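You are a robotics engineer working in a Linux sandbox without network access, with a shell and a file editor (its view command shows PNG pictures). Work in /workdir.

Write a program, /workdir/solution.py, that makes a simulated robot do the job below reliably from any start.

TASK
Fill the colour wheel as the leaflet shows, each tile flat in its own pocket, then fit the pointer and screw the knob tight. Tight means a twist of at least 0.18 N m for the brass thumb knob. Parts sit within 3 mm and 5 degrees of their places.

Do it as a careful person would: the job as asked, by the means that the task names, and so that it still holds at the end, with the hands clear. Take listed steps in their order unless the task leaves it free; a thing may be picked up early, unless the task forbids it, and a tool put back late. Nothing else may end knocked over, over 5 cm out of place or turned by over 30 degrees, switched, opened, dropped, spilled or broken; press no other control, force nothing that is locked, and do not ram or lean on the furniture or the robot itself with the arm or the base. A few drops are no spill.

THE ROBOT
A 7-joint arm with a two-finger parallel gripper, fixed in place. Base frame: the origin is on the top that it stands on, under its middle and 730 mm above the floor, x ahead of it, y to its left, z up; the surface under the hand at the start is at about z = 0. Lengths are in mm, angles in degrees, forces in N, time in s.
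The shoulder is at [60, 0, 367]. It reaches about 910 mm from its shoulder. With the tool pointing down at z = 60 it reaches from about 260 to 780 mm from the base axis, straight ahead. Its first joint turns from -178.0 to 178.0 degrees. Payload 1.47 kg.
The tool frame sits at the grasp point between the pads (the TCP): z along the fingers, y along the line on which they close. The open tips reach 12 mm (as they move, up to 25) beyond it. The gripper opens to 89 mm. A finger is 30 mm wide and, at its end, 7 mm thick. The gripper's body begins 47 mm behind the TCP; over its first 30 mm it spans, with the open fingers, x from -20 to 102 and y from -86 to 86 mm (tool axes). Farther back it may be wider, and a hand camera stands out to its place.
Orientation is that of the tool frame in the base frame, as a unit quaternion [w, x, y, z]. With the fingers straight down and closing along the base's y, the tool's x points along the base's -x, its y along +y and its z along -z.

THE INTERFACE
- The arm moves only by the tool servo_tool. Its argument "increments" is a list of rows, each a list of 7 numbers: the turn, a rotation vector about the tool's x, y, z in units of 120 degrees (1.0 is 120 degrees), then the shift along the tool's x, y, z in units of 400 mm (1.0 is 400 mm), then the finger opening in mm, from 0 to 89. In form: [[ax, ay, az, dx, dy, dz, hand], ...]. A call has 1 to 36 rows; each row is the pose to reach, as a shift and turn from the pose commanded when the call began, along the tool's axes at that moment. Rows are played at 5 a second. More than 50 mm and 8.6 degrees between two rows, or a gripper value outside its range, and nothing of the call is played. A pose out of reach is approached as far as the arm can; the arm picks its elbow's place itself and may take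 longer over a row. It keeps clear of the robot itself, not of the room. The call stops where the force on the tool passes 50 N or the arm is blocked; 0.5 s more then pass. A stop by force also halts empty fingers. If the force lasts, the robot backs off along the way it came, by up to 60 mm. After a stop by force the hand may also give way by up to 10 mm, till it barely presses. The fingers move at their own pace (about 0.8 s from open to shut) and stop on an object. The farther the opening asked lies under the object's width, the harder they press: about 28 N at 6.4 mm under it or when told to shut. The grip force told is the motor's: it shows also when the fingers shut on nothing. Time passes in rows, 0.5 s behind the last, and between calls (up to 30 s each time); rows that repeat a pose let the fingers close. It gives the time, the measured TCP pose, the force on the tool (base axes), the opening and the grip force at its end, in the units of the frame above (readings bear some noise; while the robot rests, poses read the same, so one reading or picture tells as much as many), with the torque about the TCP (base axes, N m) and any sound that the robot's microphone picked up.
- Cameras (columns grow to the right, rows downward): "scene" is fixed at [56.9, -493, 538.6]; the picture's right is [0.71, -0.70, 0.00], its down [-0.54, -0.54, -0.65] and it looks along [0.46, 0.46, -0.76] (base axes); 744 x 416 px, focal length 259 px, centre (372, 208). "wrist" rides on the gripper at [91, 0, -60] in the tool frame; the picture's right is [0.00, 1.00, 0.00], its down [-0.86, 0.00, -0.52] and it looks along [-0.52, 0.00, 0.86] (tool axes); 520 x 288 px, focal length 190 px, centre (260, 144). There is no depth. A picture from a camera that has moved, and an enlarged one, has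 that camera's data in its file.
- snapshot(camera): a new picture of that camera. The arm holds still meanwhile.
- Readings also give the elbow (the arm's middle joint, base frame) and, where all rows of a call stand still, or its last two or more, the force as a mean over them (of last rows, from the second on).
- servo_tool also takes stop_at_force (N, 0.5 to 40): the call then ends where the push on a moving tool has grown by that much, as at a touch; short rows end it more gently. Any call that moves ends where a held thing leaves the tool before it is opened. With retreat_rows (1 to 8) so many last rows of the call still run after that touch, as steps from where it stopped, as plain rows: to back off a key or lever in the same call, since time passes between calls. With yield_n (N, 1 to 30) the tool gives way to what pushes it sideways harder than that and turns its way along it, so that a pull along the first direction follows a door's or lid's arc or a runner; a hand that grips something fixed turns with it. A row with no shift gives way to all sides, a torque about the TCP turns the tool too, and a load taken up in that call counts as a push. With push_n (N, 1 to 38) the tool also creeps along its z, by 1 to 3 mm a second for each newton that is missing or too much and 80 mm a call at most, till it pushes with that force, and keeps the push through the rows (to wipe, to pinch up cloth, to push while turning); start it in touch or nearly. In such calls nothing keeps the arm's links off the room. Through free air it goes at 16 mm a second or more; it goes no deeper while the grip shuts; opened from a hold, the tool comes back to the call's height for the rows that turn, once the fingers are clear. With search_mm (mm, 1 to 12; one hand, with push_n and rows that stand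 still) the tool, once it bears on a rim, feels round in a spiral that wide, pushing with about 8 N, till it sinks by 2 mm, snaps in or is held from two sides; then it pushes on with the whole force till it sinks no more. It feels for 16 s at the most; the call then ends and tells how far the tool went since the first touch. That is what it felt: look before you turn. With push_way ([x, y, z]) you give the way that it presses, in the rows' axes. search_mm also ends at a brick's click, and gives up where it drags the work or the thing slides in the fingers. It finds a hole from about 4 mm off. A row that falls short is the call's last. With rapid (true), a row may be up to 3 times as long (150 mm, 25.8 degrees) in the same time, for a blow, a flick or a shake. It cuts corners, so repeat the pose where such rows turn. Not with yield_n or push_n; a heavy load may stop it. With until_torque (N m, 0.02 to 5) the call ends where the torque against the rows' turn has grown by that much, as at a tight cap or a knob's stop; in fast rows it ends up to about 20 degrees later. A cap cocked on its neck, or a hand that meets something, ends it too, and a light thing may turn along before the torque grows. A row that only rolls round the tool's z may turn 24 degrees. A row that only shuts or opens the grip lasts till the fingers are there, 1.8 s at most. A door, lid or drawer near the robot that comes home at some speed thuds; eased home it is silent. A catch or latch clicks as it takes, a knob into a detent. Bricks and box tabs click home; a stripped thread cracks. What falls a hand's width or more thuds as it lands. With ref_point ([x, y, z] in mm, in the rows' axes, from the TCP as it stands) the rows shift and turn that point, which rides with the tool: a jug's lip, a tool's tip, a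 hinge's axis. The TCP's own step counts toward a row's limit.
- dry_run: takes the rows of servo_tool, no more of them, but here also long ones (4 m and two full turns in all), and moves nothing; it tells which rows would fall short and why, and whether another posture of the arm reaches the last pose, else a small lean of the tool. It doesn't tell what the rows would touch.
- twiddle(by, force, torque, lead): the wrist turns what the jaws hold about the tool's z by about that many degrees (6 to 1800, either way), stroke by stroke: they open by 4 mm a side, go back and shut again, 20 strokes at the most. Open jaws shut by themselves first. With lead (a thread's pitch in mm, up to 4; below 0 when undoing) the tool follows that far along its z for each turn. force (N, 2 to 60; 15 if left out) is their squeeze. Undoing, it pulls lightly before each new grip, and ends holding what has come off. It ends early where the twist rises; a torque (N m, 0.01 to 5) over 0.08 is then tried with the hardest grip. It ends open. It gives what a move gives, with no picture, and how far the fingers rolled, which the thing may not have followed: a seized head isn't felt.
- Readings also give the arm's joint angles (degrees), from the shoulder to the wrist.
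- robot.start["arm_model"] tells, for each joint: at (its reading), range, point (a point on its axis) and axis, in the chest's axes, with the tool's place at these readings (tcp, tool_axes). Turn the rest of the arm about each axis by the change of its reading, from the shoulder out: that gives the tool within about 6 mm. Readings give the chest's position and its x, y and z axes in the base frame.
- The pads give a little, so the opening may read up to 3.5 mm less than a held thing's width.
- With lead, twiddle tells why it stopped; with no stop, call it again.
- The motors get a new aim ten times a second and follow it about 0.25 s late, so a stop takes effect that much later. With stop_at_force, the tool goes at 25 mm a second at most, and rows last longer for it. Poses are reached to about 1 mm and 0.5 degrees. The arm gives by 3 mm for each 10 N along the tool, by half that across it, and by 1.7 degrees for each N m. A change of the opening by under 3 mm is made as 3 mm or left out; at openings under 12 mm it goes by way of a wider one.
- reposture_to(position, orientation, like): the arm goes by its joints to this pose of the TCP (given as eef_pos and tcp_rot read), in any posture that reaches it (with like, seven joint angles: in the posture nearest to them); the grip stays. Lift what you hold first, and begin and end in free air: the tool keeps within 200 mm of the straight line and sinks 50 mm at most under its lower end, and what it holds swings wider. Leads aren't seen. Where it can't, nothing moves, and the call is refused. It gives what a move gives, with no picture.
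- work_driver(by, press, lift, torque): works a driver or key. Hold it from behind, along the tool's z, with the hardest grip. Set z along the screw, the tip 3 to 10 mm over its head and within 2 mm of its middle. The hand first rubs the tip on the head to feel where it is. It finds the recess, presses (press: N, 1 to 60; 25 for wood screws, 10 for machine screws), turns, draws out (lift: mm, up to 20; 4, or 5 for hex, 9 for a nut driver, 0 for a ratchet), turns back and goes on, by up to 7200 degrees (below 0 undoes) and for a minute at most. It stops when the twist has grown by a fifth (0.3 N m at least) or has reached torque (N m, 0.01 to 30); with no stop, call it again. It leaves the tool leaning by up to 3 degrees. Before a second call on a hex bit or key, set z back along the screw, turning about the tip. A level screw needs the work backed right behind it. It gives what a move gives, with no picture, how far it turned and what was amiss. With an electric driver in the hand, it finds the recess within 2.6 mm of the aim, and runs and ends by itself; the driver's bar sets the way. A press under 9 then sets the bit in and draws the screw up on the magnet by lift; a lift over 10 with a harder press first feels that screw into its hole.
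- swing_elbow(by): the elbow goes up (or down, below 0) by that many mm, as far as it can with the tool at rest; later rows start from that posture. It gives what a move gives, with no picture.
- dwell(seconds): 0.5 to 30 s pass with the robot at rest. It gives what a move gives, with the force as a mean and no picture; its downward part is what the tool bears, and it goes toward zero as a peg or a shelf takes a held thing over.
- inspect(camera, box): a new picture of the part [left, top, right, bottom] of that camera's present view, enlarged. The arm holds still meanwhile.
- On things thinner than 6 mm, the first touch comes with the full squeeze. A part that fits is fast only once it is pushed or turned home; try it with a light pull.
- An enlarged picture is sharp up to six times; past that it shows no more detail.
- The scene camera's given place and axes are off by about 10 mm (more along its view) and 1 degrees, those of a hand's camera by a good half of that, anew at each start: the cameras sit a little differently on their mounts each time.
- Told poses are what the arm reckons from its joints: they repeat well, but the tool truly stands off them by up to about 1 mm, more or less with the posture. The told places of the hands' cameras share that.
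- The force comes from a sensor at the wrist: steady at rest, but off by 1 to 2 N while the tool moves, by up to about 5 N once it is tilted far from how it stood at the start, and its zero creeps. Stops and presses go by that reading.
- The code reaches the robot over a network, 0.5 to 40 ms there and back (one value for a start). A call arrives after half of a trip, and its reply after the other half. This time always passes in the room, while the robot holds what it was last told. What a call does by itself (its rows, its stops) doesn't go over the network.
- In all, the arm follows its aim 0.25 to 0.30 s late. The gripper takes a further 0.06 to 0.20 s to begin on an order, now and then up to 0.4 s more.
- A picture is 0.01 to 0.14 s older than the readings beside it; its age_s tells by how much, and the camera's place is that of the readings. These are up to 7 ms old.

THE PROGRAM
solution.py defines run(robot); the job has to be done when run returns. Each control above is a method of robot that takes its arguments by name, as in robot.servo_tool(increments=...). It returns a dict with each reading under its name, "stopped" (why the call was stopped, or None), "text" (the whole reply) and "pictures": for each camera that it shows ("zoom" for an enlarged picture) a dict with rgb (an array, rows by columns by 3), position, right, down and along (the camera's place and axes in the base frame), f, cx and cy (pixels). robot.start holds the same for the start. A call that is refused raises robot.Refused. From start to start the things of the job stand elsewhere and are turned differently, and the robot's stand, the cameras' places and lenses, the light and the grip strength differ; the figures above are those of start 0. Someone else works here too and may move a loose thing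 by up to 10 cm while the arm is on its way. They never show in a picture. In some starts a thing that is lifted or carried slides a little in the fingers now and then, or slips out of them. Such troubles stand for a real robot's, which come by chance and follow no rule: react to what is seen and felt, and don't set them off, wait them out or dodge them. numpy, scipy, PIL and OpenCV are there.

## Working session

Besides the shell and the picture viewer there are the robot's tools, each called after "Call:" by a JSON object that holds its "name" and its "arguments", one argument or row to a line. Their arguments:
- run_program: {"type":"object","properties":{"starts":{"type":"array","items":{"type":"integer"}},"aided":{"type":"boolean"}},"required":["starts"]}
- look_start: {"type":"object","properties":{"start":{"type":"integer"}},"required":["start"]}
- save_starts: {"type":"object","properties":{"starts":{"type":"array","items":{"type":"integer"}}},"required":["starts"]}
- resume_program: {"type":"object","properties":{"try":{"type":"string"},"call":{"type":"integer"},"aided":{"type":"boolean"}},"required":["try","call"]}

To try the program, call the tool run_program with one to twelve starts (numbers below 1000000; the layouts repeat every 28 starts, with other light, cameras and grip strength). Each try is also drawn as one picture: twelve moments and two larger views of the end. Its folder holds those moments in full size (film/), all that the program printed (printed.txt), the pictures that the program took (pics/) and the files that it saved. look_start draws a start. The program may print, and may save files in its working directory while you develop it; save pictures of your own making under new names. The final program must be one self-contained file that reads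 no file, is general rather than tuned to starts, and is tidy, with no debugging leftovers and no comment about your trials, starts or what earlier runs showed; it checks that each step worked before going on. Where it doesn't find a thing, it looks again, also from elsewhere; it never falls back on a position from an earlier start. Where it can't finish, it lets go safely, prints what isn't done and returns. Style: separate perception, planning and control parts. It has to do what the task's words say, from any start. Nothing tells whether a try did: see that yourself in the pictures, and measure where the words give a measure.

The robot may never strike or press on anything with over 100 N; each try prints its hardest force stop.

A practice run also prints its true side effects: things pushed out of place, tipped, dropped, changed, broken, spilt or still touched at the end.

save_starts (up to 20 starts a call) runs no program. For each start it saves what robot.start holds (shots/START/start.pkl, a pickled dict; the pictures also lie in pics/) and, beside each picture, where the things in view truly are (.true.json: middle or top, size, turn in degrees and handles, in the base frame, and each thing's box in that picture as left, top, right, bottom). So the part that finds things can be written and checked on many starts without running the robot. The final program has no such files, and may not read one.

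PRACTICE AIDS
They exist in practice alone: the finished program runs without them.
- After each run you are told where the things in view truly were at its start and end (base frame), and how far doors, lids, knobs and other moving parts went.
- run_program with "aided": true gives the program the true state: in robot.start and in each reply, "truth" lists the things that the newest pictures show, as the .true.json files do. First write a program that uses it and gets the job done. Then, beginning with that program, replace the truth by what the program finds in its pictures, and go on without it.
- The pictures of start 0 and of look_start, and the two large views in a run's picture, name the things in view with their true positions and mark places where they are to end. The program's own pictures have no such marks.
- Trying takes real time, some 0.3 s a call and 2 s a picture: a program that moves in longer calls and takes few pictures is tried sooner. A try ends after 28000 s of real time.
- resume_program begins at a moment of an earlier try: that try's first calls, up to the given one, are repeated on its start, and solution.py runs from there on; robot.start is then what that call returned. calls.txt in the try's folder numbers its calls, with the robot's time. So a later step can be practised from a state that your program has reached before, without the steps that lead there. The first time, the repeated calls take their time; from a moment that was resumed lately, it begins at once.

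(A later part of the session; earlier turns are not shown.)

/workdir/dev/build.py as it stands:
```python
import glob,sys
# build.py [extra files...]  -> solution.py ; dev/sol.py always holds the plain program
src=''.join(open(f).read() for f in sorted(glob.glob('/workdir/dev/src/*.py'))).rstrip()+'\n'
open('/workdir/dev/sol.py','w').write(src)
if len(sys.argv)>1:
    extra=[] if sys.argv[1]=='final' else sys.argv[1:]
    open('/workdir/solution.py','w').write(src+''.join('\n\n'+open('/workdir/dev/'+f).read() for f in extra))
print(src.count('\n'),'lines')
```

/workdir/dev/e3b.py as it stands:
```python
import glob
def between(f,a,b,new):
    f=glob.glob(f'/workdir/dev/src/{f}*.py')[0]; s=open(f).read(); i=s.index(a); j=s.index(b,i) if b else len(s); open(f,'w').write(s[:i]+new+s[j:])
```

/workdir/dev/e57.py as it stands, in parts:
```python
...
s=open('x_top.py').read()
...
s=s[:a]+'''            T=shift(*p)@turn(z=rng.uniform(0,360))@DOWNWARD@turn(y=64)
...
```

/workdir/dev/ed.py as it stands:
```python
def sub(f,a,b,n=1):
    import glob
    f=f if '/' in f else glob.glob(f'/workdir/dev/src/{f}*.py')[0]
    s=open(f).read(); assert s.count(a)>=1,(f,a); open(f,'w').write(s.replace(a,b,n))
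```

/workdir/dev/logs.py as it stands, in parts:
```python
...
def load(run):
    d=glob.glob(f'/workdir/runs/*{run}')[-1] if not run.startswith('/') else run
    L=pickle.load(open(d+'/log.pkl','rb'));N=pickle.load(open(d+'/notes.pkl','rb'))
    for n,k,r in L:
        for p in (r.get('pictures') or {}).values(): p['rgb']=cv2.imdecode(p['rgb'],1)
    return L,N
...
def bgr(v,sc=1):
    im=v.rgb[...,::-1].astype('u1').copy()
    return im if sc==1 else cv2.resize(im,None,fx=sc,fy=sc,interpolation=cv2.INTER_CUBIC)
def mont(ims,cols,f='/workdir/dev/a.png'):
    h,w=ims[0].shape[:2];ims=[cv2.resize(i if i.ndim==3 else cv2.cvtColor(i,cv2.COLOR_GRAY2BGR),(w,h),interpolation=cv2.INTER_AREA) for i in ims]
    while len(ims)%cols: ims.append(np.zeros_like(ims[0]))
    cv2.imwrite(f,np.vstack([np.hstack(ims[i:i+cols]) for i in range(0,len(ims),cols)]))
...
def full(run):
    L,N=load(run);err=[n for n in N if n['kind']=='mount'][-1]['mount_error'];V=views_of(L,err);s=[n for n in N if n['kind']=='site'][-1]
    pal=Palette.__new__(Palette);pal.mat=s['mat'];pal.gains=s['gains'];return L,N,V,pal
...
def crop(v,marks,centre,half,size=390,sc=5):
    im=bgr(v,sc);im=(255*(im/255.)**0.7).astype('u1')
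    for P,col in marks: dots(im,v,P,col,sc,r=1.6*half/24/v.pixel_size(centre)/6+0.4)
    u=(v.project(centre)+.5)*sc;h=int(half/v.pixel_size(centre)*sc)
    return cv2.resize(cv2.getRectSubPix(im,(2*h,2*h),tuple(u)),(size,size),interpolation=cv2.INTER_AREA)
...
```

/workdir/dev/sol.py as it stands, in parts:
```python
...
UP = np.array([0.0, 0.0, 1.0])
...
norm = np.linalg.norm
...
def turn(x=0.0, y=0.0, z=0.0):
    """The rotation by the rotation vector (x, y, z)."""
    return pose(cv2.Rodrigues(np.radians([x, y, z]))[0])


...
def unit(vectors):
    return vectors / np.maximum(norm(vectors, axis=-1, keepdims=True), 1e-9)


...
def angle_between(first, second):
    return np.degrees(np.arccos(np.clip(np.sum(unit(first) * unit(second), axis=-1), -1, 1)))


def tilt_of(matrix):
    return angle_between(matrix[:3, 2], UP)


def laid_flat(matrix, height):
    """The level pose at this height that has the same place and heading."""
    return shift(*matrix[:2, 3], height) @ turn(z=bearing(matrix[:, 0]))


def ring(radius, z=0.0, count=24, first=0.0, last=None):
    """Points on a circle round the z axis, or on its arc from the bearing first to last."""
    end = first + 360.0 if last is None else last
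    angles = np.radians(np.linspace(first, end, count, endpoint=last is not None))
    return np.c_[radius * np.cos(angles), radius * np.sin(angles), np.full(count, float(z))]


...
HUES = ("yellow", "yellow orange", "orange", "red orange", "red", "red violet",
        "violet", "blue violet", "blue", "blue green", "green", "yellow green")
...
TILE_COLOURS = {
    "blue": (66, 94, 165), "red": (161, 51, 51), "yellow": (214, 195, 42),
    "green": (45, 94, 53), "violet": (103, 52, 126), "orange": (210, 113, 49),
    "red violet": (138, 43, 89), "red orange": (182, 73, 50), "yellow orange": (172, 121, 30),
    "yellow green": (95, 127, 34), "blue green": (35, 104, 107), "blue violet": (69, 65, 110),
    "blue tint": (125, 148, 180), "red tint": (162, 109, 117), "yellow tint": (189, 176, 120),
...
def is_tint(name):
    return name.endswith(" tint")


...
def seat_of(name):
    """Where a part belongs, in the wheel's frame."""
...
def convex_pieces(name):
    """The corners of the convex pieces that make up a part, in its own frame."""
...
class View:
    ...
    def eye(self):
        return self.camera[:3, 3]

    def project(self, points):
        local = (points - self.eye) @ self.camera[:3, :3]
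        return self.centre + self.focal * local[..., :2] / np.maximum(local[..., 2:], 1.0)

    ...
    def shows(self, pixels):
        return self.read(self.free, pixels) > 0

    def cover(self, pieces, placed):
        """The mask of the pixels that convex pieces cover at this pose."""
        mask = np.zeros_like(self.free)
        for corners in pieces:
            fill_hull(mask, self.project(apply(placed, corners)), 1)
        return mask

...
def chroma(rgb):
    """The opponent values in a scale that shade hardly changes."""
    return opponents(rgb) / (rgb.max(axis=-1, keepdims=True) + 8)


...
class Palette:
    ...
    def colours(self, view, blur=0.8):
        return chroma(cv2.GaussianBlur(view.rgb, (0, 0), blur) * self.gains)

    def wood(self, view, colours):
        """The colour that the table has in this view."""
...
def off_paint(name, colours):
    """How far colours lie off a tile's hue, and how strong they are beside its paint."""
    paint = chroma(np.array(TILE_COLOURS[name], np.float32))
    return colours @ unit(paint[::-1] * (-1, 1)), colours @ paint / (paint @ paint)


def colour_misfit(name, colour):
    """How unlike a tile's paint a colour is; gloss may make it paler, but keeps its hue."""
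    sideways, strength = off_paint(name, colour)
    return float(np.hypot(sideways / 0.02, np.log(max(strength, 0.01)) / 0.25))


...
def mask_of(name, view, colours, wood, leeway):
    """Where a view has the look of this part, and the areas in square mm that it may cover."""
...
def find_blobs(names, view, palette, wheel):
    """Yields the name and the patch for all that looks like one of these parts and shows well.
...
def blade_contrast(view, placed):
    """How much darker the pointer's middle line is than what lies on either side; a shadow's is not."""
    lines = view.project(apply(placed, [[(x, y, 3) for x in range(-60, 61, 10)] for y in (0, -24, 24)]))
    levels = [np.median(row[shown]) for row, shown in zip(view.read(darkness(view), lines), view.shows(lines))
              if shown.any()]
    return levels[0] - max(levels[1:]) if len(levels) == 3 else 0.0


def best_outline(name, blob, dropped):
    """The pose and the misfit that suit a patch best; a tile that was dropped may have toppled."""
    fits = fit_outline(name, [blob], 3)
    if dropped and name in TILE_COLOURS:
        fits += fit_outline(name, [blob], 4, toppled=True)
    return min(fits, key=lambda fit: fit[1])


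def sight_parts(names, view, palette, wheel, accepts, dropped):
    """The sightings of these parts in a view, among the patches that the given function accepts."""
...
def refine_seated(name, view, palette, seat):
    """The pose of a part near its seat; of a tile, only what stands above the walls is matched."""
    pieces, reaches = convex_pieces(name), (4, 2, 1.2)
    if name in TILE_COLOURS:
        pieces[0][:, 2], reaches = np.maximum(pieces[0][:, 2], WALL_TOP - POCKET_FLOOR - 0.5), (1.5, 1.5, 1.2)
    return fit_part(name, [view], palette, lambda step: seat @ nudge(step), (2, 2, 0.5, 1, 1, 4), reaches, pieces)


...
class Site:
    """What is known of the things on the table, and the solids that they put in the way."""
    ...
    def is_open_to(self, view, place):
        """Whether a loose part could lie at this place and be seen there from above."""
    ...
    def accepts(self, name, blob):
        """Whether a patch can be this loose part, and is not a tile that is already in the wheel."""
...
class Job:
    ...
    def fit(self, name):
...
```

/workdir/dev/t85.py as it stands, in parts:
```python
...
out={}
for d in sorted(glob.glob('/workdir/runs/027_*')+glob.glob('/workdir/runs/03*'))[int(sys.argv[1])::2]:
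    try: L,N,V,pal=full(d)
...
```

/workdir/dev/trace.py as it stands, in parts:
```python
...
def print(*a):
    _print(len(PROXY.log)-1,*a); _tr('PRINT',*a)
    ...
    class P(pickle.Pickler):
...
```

View /workdir/dev/a.png

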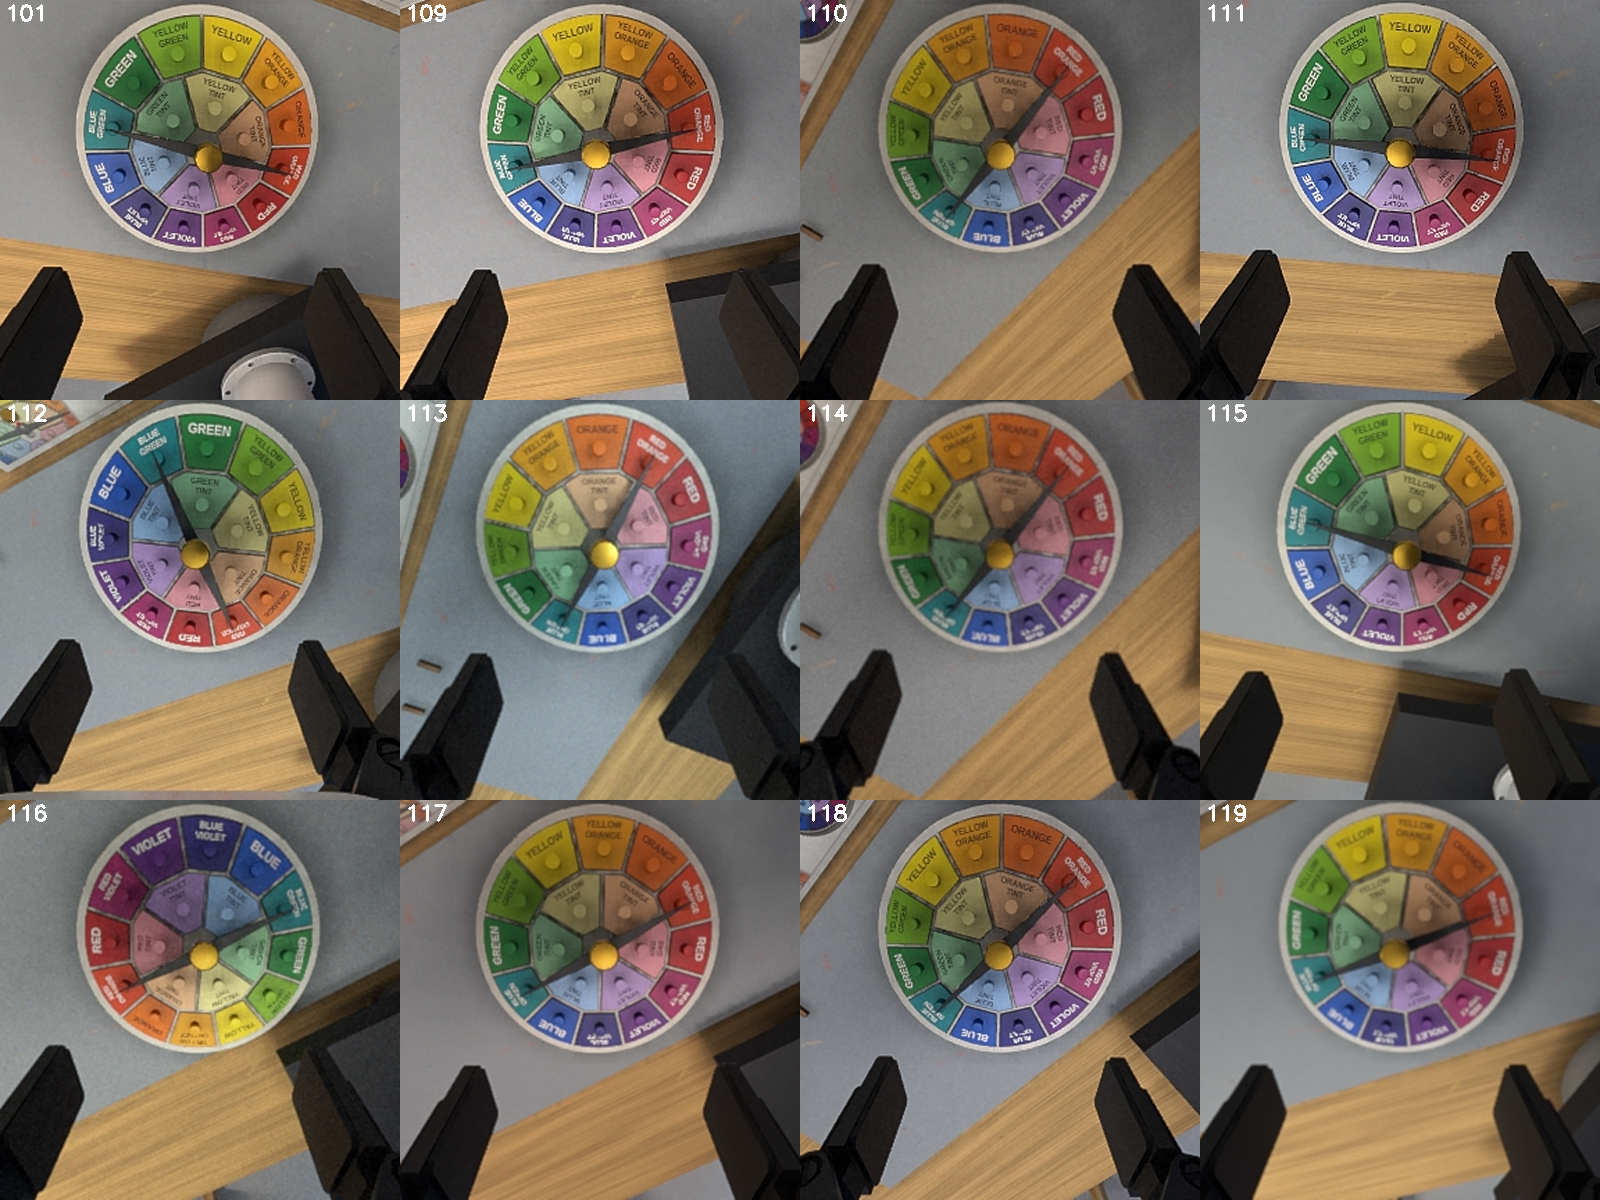

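```bash
cd /workdir/dev; cat > t87.py <<'E'
from logs import *
run=sys.argv[1];name=sys.argv[2];P=np.array(eval(sys.argv[3]));c0,c1=map(int,sys.argv[4:6])
L,N,V,pal=full(run);w=[n for n in N if n['kind']=='mount'][-1]['wheel'];s=[n for n in N if n['kind']=='site'][-1]
site=Site(w,s['mat']);site.leaflet=s['leaflet'];site.palette=pal
ims=[]
for i in sorted(V):
    v=V[i]
    if v.tool is None or not c0<=i<=c1 or not v.shows(v.project(P[None])[None]).all(): continue
    col=pal.colours(v);m,_=mask_of(name,v,col,pal.wood(v,col),1.0)
    u=v.project(P);c=np.median(col[v.cover([P+ring(14)],np.eye(4))>0],0)
    bl=[b for _,b in find_blobs([name],v,pal,w) if norm(b.place-P)<50]
    print(i,'ang %.0f'%angle_between(v.eye-P,UP),'open',site.is_open_to(v,P),'col',c,off_paint(name,c),[(round(colour_misfit(name,b.colour),1),round(best_outline(name,b,False)[1],1),site.accepts(name,b)) for b in bl],[round(x.doubt,1) for x in sight_parts([name],v,pal,w,site.accepts,()) if norm(x.blob.place-P)<50])
    a=crop(v,[],P,60,200);vv=copy.copy(v);vv.rgb=np.dstack([m*255.]*3).astype('f4');b=crop(vv,[],P,60,200);cv2.putText(a,str(i),(5,20),0,.6,(255,255,255),2);ims+=[a,b]
mont(ims[:48],8)
E
python t87.py 032_start114 green "(37,-318,22)" 0 196
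```

```text
23 ang 9 open True col [-0.44  0.1 ] (np.float64(0.060258140170844424), np.float32(1.2188721)) [(2.9, 1.9, True)] [np.float64(3.5)]
25 ang 40 open True col [-0.48  0.09] (np.float64(0.08985498991257734), np.float32(1.3043115)) [(3.8, 0.8, True)] [np.float64(3.1)]
27 ang 27 open True col [-0.43  0.09] (np.float64(0.07195133500437227), np.float32(1.1978356)) [(3.3, 1.5, True)] [np.float64(3.5)]
32 ang 62 open False col [-0.11  0.21] (np.float64(-0.15750925734777044), np.float32(0.49752963)) [(1.9, 3.9, np.False_)] []
93 ang 71 open False col [0.06 0.29] (np.float64(-0.29337939289471654), np.float32(0.124429844)) [(1.4, 5.3, np.False_), (0.5, 3.6, np.False_)] []
107 ang 20 open True col [-0.48  0.05] (np.float64(0.1270240053323804), np.float32(1.286646)) [(4.6, 1.1, True)] []
110 ang 9 open True col [-0.45  0.09] (np.float64(0.0799294755381279), np.float32(1.2474464)) [(1.9, 2.7, True), (3.1, 0.9, True)] [np.float64(2.8)]
112 ang 21 open True col [-0.49  0.05] (np.float64(0.12735512198057752), np.float32(1.2947273)) [(4.7, 1.1, True)] []
119 ang 52 open True col [-0.18  0.18] (np.float64(-0.10723419616135882), np.float32(0.64247704)) [(1.6, 2.3, True)] [np.float64(3.0)]
122 ang 22 open True col [-0.48  0.05] (np.float64(0.13242968293954208), np.float32(1.2822685)) [(4.6, 1.0, True)] []
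124 ang 21 open True col [-0.48  0.09] (np.float64(0.09316054733339962), np.float32(1.3187388)) [(3.3, 0.7, True)] [np.float64(2.7)]
126 ang 22 open True col [-0.48  0.05] (np.float64(0.12938627901061892), np.float32(1.280581)) [(4.5, 1.1, True)] []
131 ang 14 open True col [-0.45  0.12] (np.float64(0.052899330279544805), np.float32(1.2544338)) [(2.0, 1.4, True), (2.2, 0.7, True)] [np.float64(2.7), np.float64(2.0)]
133 ang 21 open True col [-0.48  0.05] (np.float64(0.1289206843947662), np.float32(1.2802222)) [(4.6, 1.1, True)] []
136 ang 63 open False col [-0.08  0.23] (np.float64(-0.18694016937923255), np.float32(0.4442845)) [(1.4, 1.0, np.False_)] []
138 ang 62 open False col [-0.07  0.26] (np.float64(-0.21706515711005472), np.float32(0.44010293)) [(1.3, 2.9, np.False_), (1.0, 2.1, np.False_)] []
150 ang 52 open True col [-0.18  0.19] (np.float64(-0.11223487754190588), np.float32(0.65107656)) [(2.0, 1.9, True)] [np.float64(2.9)]
153 ang 21 open True col [-0.48  0.03] (np.float64(0.1458246461872141), np.float32(1.259854)) [(4.9, 2.0, True)] []
155 ang 21 open True col [-0.47  0.08] (np.float64(0.09301769002244835), np.float32(1.2709025)) [(3.7, 0.7, True)] [np.float64(2.9)]
157 ang 21 open True col [-0.47  0.04] (np.float64(0.13481950306800422), np.float32(1.2475799)) [(4.6, 1.3, True)] []
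159 ang 44 open True col [-0.42  0.12] (np.float64(0.043983748296618635), np.float32(1.1859558)) [(2.4, 1.9, True), (2.5, 1.2, True)] [np.float64(3.2), np.float64(2.6)]
161 ang 22 open True col [-0.47  0.04] (np.float64(0.13077295558791185), np.float32(1.2405303)) [(4.5, 1.3, True)] []
163 ang 12 open True col [-0.45  0.12] (np.float64(0.04990715143921331), np.float32(1.2823714)) [(2.0, 0.8, True), (2.1, 0.8, True)] [np.float64(2.0), np.float64(2.1)]
165 ang 21 open True col [-0.47  0.04] (np.float64(0.13119531136355833), np.float32(1.2434827)) [(4.6, 1.4, True)] []
167 ang 63 open False col [-0.07  0.24] (np.float64(-0.2033870357902675), np.float32(0.41168523)) [(1.4, 1.2, np.False_)] []
169 ang 62 open False col [-0.09  0.27] (np.float64(-0.21461160161693166), np.float32(0.49224976)) [(1.4, 4.8, np.False_), (0.9, 4.4, np.False_)] []
182 ang 52 open True col [-0.15  0.2 ] (np.float64(-0.1336812925075215), np.float32(0.59720254)) [(1.6, 4.0, True), (1.5, 2.0, True)] [np.float64(2.7)]
184 ang 21 open True col [-0.48  0.03] (np.float64(0.1449997779888279), np.float32(1.2594337)) [(4.7, 1.9, True)] []
186 ang 21 open True col [-0.49  0.08] (np.float64(0.09982647872767732), np.float32(1.3394238)) [(3.7, 0.7, True)] [np.float64(2.9)]
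188 ang 22 open True col [-0.47  0.04] (np.float64(0.13373176213804058), np.float32(1.2418108)) [(4.6, 0.9, True)] []
190 ang 44 open True col [-0.44  0.12] (np.float64(0.04791077652772458), np.float32(1.234258)) [(2.1, 1.6, True), (2.2, 1.3, True)] [np.float64(2.8), np.float64(2.5)]
192 ang 21 open True col [-0.47  0.04] (np.float64(0.1299356414528762), np.float32(1.234404)) [(4.4, 1.4, True)] [np.float64(4.6)]
194 ang 34 open True col [-0.35  0.07] (np.float64(0.06300888771608382), np.float32(0.95742625)) [(1.5, 1.2, True), (2.1, 0.5, True)] [np.float64(2.5), np.float64(2.0)]
196 ang 39 open True col [-0.41  0.09] (np.float64(0.06374444988853567), np.float32(1.1312945)) [(2.0, 1.5, True), (2.6, 0.5, True)] [np.float64(3.4), np.float64(2.2)]
```

View /workdir/dev/a.png

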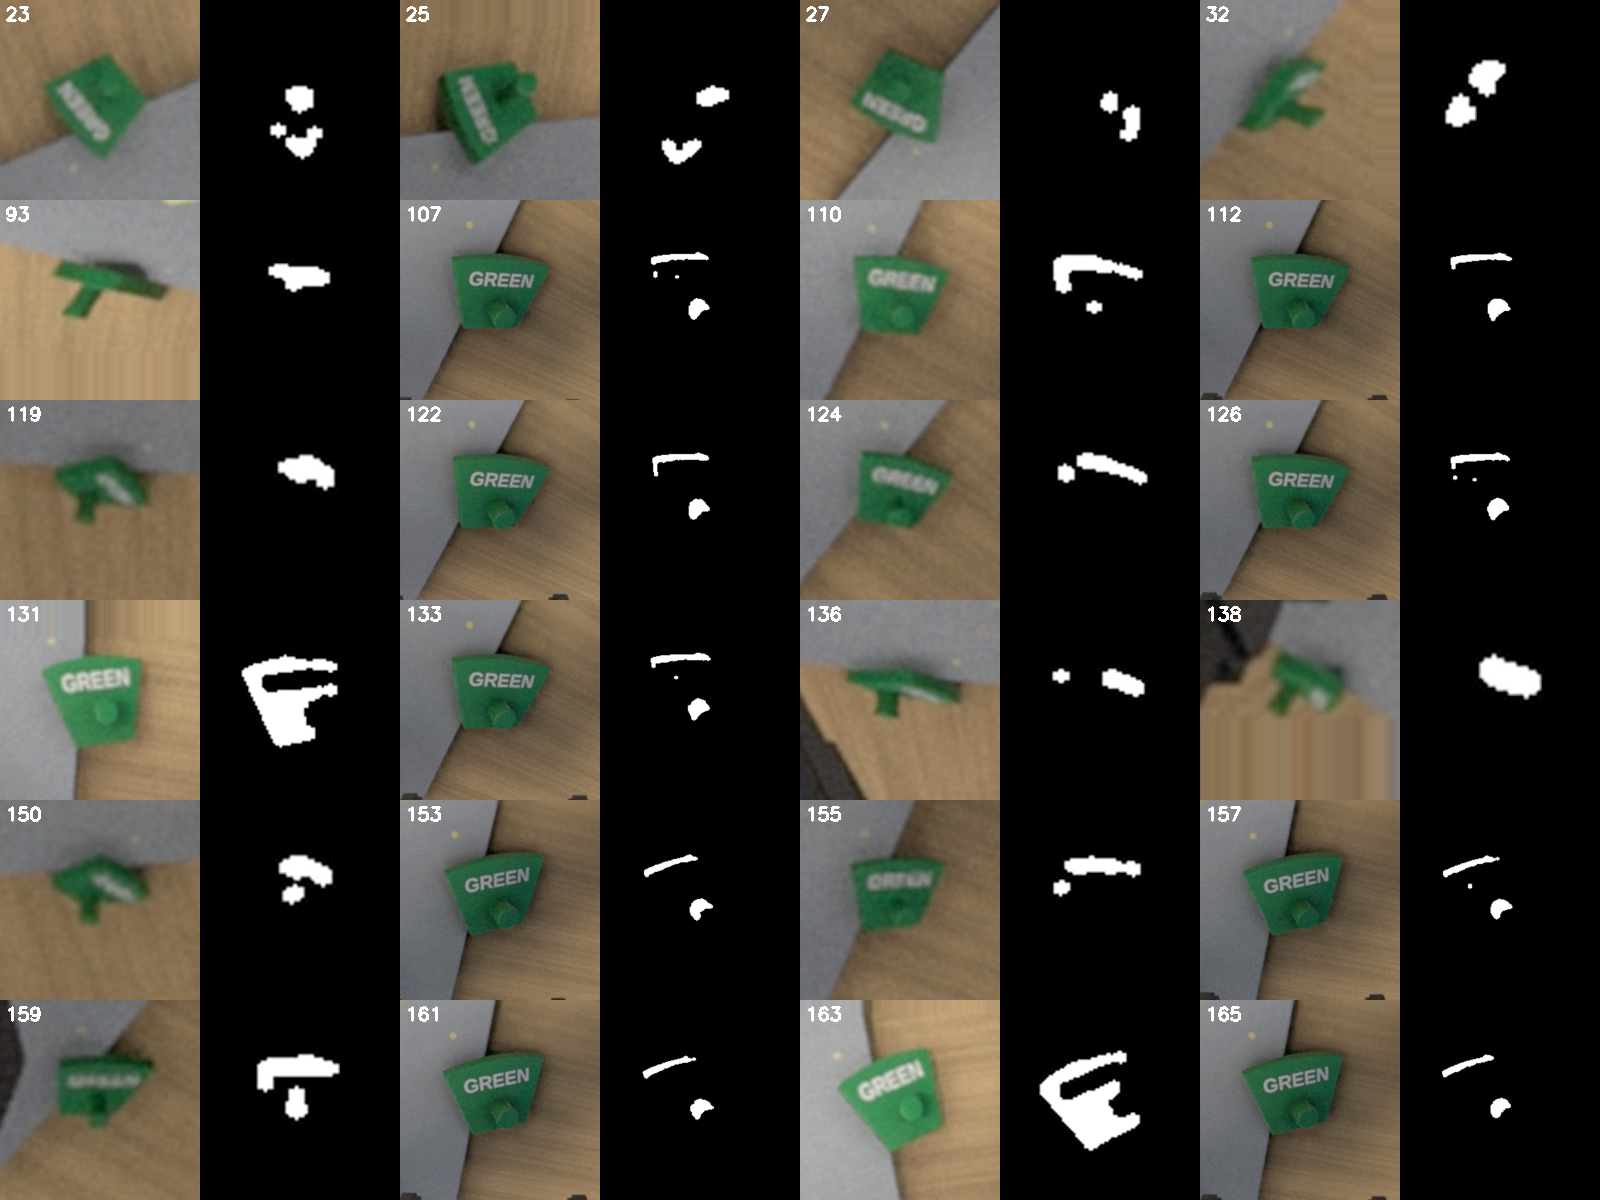

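```bash
cd /workdir/dev; cat > t88.py <<'E'
from logs import *
out=[]
for d in sorted(glob.glob('/workdir/runs/02[57]_*')+glob.glob('/workdir/runs/03*'))[int(sys.argv[1])::2]:
    try: L,N,V,pal=full(d)
    except Exception as e: continue
    idx=sorted(V)
    for k,n in enumerate(N):
        if n['kind'] in('measure','pre') and n['share']>.8 and n['name'] in TILE_COLOURS:
            j=idx.index(n['call'])
            first=n['kind']=='measure' and not (N[k-1]['kind']=='measure')
            for c in ([idx[j-1]] if first else [])+[idx[j]]:
                v=V[c];m=v.cover(convex_pieces(n['name']),n['pose'])&v.free
                if m.sum()>500:
                    col=pal.colours(v)[m>0];col=col[norm(col,axis=1)>0.5*np.median(norm(col,axis=1))]
                    out.append((d[-12:],c,n['name'],np.median(col,0),tilt_of(n['pose']),c!=idx[j],np.median(v.rgb[m>0].max(1))))
pickle.dump(out,open(f'hue{sys.argv[1]}.pkl','wb'))
E
python t88.py 0 & python t88.py 1; wait; cat > t89.py <<'E'
from logs import *
D=pickle.load(open('hue0.pkl','rb'))+pickle.load(open('hue1.pkl','rb'))
ang=lambda c:np.degrees(np.arctan2(c[...,1],c[...,0]))
im=np.full((1000,1000,3),255,'u1')
for n in [*HUES]+[h+' tint' for h in HUES[::2]]:
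    C=np.array([d[3] for d in D if d[2]==n]);s,st=off_paint(n,C);p=chroma(np.array(TILE_COLOURS[n],'f'));m=np.array([colour_misfit(n,c) for c in C])
    print(f'{n:14s}{len(C):4d} nom {ang(p):5.0f} {norm(p):.2f} side',np.percentile(s,[0,1,10,50,90,99,100]).round(3)*100,'str',np.percentile(st,[0,1,50,99,100]),'misfit',np.percentile(m,[50,99,100]).round(1))
    for c in C: cv2.circle(im,(int(500+c[0]*700),int(500-c[1]*700)),2,TILE_COLOURS[n][::-1],-1)
    cv2.circle(im,(int(500+p[0]*700),int(500-p[1]*700)),5,(0,0,0),1)
cv2.imwrite('a.png',im)
E
python t89.py
```

```text
yellow         134 nom    84 0.60 side [-3.9 -3.8 -3.3 -2.4 -1.3  1.4  4.2] str [0.82 0.86 1.02 1.12 1.13] misfit [1.2 1.9 2.2]
yellow orange  126 nom    69 0.56 side [-4.  -3.9 -3.3 -2.4 -1.5 -1.3 -1.1] str [0.83 0.84 0.93 1.03 1.05] misfit [1.2 2.  2.1]
orange         141 nom    53 0.53 side [-3.7 -2.9 -2.5 -1.5 -0.2  2.7  5.8] str [0.84 0.86 1.03 1.12 1.15] misfit [0.8 2.  2.9]
red orange     183 nom    39 0.52 side [-2.2 -1.7 -1.3 -0.7 -0.   0.8  1. ] str [0.8  0.88 1.05 1.14 1.15] misfit [0.5 1.  1.1]
red            164 nom    30 0.53 side [-2.6 -2.5 -1.8 -0.7 -0.2  0.1  0.2] str [0.84 0.87 1.01 1.12 1.13] misfit [0.4 1.3 1.4]
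red violet     128 nom     1 0.46 side [-3.8 -3.5 -2.5  1.7  2.9  3.6  3.8] str [0.75 0.76 0.9  1.08 1.1 ] misfit [1.1 2.1 2.1]
violet         136 nom   -48 0.40 side [-7.1 -6.1 -3.6 -0.8  0.8  1.7  2.2] str [0.7  0.72 0.98 1.1  1.12] misfit [0.7 3.1 3.6]
blue violet    157 nom   -85 0.30 side [-1.2 -0.7 -0.1  0.4  1.   1.8  2.2] str [0.83 0.84 1.18 1.38 1.38] misfit [0.8 1.3 1.3]
blue           160 nom  -106 0.42 side [-3.  -2.3 -1.6 -0.7  0.1  0.5  0.6] str [0.96 0.97 1.13 1.25 1.26] misfit [0.6 1.4 1.7]
blue green     138 nom  -148 0.50 side [-0.4 -0.3  0.7  2.1  4.2  5.5  8.2] str [0.64 0.67 0.88 1.17 1.18] misfit [1.4 2.8 4.1]
green          178 nom   159 0.36 side [-2.2 -1.4  0.1  3.   6.  11.2 13.1] str [0.74 0.78 1.05 1.28 1.28] misfit [1.5 5.6 6.6]
yellow green   126 nom   110 0.49 side [0.4 1.  1.8 3.1 4.3 6.8 7. ] str [0.77 0.77 0.87 0.96 0.98] misfit [1.7 3.5 3.6]
yellow tint    120 nom    80 0.26 side [0.2 0.3 0.6 1.1 1.6 2.8 3.5] str [0.82 0.89 1.   1.07 1.07] misfit [0.6 1.5 1.9]
orange tint    147 nom    60 0.29 side [-2.3 -2.2 -1.9 -1.3 -0.7  1.1  1.3] str [0.79 0.82 1.01 1.09 1.09] misfit [0.7 1.2 1.2]
red tint       213 nom    22 0.24 side [-3.2 -2.8 -1.3 -0.2  1.1  1.5  1.8] str [0.92 0.96 1.07 1.18 1.19] misfit [0.5 1.4 1.6]
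violet tint    145 nom   -55 0.19 side [-1.5 -0.4  0.8  2.1  3.5  4.8  4.9] str [0.56 0.76 0.94 1.1  1.1 ] misfit [1.1 2.7 2.9]
blue tint      141 nom  -115 0.21 side [-3.3 -2.8 -1.5 -1.1 -0.7  0.1  0.2] str [0.7  0.71 1.07 1.27 1.29] misfit [0.7 2.  2.1]
green tint     121 nom   159 0.20 side [-3.1 -2.9 -2.5 -1.3  0.5  2.5  2.8] str [0.82 0.83 0.95 1.03 1.03] misfit [0.8 1.6 1.7]
```

View /workdir/dev/a.png

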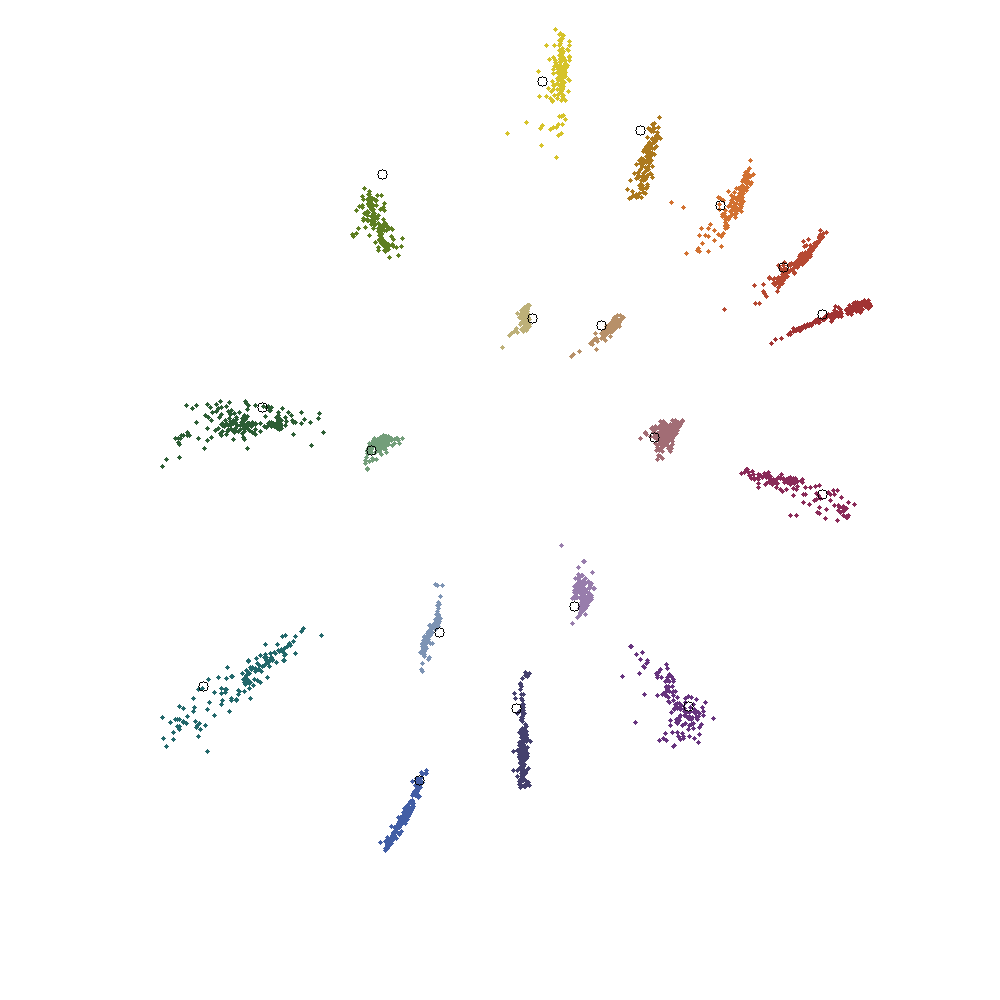

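```bash
cd /workdir/dev; cat > t90.py <<'E'
from logs import *
from scipy.optimize import least_squares
D=pickle.load(open('hue0.pkl','rb'))+pickle.load(open('hue1.pkl','rb'))
new={}
for n,rgb in TILE_COLOURS.items():
    C=np.array([d[3] for d in D if d[2]==n]);p=chroma(np.array(rgb,'f'));s,st=off_paint(n,C)
    side=0.5*np.median(s)+0.25*np.percentile(s,[2,98]).sum();k=np.sqrt(np.median(st))
    t=p*k+side*unit(p[::-1]*(-1,1))
    r=least_squares(lambda x:np.r_[(chroma(x)-t)*100,(x.max()-max(rgb))*.1],np.array(rgb,float)).x
    new[n]=tuple(int(round(x)) for x in r)
it=list(new.items())
txt='TILE_COLOURS = {\n'+''.join('    '+' '.join(f'"{n}": {c},' for n,c in it[i:i+3])+'\n' for i in range(0,18,3))+'}\n'
print(txt)
from e3b import between
between('20','TILE_COLOURS = {','PARTS = ',txt)
E
PYTHONPATH=. python t90.py; cat > e96.py <<'E'
from ed import sub
sub('34','''def off_paint(name, colours):
    """How far colours lie off a tile's hue, and how strong they are beside its paint."""
    paint = chroma(np.array(TILE_COLOURS[name], np.float32))
    return colours @ unit(paint[::-1] * (-1, 1)), colours @ paint / (paint @ paint)
''','''def paint_of(name):
    return chroma(np.array(TILE_COLOURS[name], np.float32))


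def off_paint(name, colours):
    """How far colours lie off a tile's hue, and how strong they are beside its paint.

    The first counts for less where no tile of the same shape has a hue nearby.
    """
    paint = paint_of(name)
    room = min(norm(paint_of(other) - paint) for other in TILE_COLOURS
               if other != name and is_tint(other) == is_tint(name))
    return colours @ unit(paint[::-1] * (-1, 1)) / np.clip(room / 0.2, 1, 1.6), colours @ paint / (paint @ paint)
''')
sub('36','chroma(np.array(TILE_COLOURS[name], np.float32)), np.median','paint_of(name), np.median')
sub('60','''        guess = max((seat @ turn(z=spin) for spin in range(0, 180, 3)), key=lambda at: blade_contrast(view, at))
        part, share = refine_seated("pointer", view, self.site.palette, guess)
''','''        guesses = sorted((seat @ turn(z=spin) for spin in range(0, 180, 3)), key=lambda at: blade_contrast(view, at))
        part, share = max((refine_seated("pointer", view, self.site.palette, guess) for guess in guesses[-12:]),
                          key=lambda fit: fit[1])
''')
E
PYTHONPATH=. python e96.py; python build.py; python t89.py; cat > t91.py <<'E'
from logs import *
L,N,V,pal=full('032_start114');ims=[]
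for c in (609,641):
    w=[n for n in N if n['kind']=='wheel' and n['call']<c][-1]['pose'];seat=laid_flat(w,12)@seat_of('pointer');v=V[c]
    bc=np.array([blade_contrast(v,seat@turn(z=s)) for s in range(0,180,3)]);print(bc)
    print([(int(3*i),round(refine_seated('pointer',v,pal,seat@turn(z=3*i))[1],2)) for i in np.argsort(-bc)[:12]]);ims.append(bgr(v))
mont(ims,2)
E
python t91.py
```

```text
2111 lines
yellow         134 nom    84 0.60 side [-3.9 -3.8 -3.3 -2.4 -1.3  1.4  4.2] str [0.82 0.86 1.02 1.12 1.13] misfit [1.2 1.9 2.2]
yellow orange  126 nom    69 0.56 side [-4.  -3.9 -3.3 -2.4 -1.5 -1.3 -1.1] str [0.83 0.84 0.93 1.03 1.05] misfit [1.2 2.  2.1]
orange         141 nom    53 0.53 side [-3.7 -2.9 -2.5 -1.5 -0.2  2.7  5.8] str [0.84 0.86 1.03 1.12 1.15] misfit [0.8 2.  2.9]
red orange     183 nom    39 0.52 side [-2.2 -1.7 -1.3 -0.7 -0.   0.8  1. ] str [0.8  0.88 1.05 1.14 1.15] misfit [0.5 1.  1.1]
red            164 nom    30 0.53 side [-2.6 -2.5 -1.8 -0.7 -0.2  0.1  0.2] str [0.84 0.87 1.01 1.12 1.13] misfit [0.4 1.3 1.4]
red violet     128 nom     1 0.46 side [-2.9 -2.7 -1.9  1.4  2.2  2.8  2.9] str [0.75 0.76 0.9  1.08 1.1 ] misfit [0.9 1.8 1.8]
violet         136 nom   -48 0.40 side [-5.8 -5.  -3.  -0.7  0.6  1.4  1.8] str [0.7  0.72 0.98 1.1  1.12] misfit [0.6 2.5 2.9]
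blue violet    157 nom   -85 0.30 side [-1.2 -0.7 -0.1  0.4  1.   1.8  2.2] str [0.83 0.84 1.18 1.38 1.38] misfit [0.8 1.3 1.3]
blue           160 nom  -106 0.42 side [-3.  -2.3 -1.6 -0.7  0.1  0.5  0.6] str [0.96 0.97 1.13 1.25 1.26] misfit [0.6 1.4 1.7]
blue green     138 nom  -148 0.50 side [-0.3 -0.2  0.4  1.3  2.6  3.4  5.1] str [0.64 0.67 0.88 1.17 1.18] misfit [1.1 1.9 2.6]
green          178 nom   159 0.36 side [-1.4 -0.9  0.   1.9  3.7  7.   8.2] str [0.74 0.78 1.05 1.28 1.28] misfit [1.  3.6 4.2]
yellow green   126 nom   110 0.49 side [0.3 0.7 1.4 2.3 3.3 5.2 5.3] str [0.77 0.77 0.87 0.96 0.98] misfit [1.3 2.7 2.7]
yellow tint    120 nom    80 0.26 side [0.2 0.3 0.6 1.1 1.6 2.8 3.5] str [0.82 0.89 1.   1.07 1.07] misfit [0.6 1.5 1.9]
orange tint    147 nom    60 0.29 side [-2.3 -2.2 -1.9 -1.3 -0.7  1.1  1.3] str [0.79 0.82 1.01 1.09 1.09] misfit [0.7 1.2 1.2]
red tint       213 nom    22 0.24 side [-3.2 -2.8 -1.3 -0.2  1.1  1.5  1.8] str [0.92 0.96 1.07 1.18 1.19] misfit [0.5 1.4 1.6]
violet tint    145 nom   -55 0.19 side [-1.5 -0.4  0.8  2.1  3.5  4.8  4.9] str [0.56 0.76 0.94 1.1  1.1 ] misfit [1.1 2.7 2.9]
blue tint      141 nom  -115 0.21 side [-3.3 -2.8 -1.5 -1.1 -0.7  0.1  0.2] str [0.7  0.71 1.07 1.27 1.29] misfit [0.7 2.  2.1]
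green tint     121 nom   159 0.20 side [-2.3 -2.1 -1.8 -0.9  0.4  1.8  2. ] str [0.82 0.83 0.95 1.03 1.03] misfit [0.6 1.2 1.4]
[ 0.6   0.49  0.45  0.37  0.19  0.17  0.18  0.18  0.13 -0.01  0.16  0.09  0.07  0.07 -0.15  0.02 -0.18 -0.02  0.04 -0.05  0.18  0.29  0.19 -0.04 -0.1  -0.09 -0.07  0.02
 -0.04 -0.01 -0.04 -0.02 -0.05 -0.05 -0.06 -0.03 -0.03  0.02  0.09  0.18  0.04  0.28 -0.13 -0.08 -0.13 -0.07 -0.05 -0.02  0.01 -0.05 -0.04 -0.11 -0.02  0.25  0.21  0.57
  0.69  0.64  0.59  0.6 ]
[(168, np.float64(0.14)), (171, np.float64(0.37)), (177, np.float64(0.55)), (0, np.float64(0.27)), (174, np.float64(0.55)), (165, np.float64(0.19)), (3, np.float64(0.11)), (6, np.float64(0.12)), (9, np.float64(0.1)), (63, np.float64(0.13)), (123, np.float64(0.14)), (159, np.float64(0.11))]
[ 0.58  0.53  0.4   0.35  0.27  0.16  0.18  0.16  0.07  0.14  0.14 -0.    0.02 -0.03 -0.17 -0.05 -0.15  0.01 -0.04 -0.05  0.27  0.33  0.05  0.03 -0.05 -0.04 -0.03  0.04
 -0.03 -0.06 -0.05 -0.03 -0.03 -0.05 -0.05 -0.04 -0.07 -0.09  0.06  0.16 -0.21  0.2   0.17 -0.08 -0.09 -0.05 -0.01 -0.02  0.02 -0.1  -0.16 -0.15 -0.06  0.22  0.25  0.41
  0.5   0.64  0.74  0.73]
[(174, np.float64(0.68)), (177, np.float64(0.69)), (171, np.float64(0.45)), (0, np.float64(0.69)), (3, np.float64(0.28)), (168, np.float64(0.16)), (165, np.float64(0.22)), (6, np.float64(0.15)), (9, np.float64(0.12)), (63, np.float64(0.13)), (12, np.float64(0.23)), (60, np.float64(0.19))]Traceback (most recent call last):
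  File "/workdir/dev/t90.py", line 1, in <module>
    from logs import *
  File "/workdir/dev/logs.py", line 3, in <module>
    from sol import *
  File "/workdir/dev/sol.py", line 12, in <module>
    import cv2
ModuleNotFoundError: No module named 'cv2'
```

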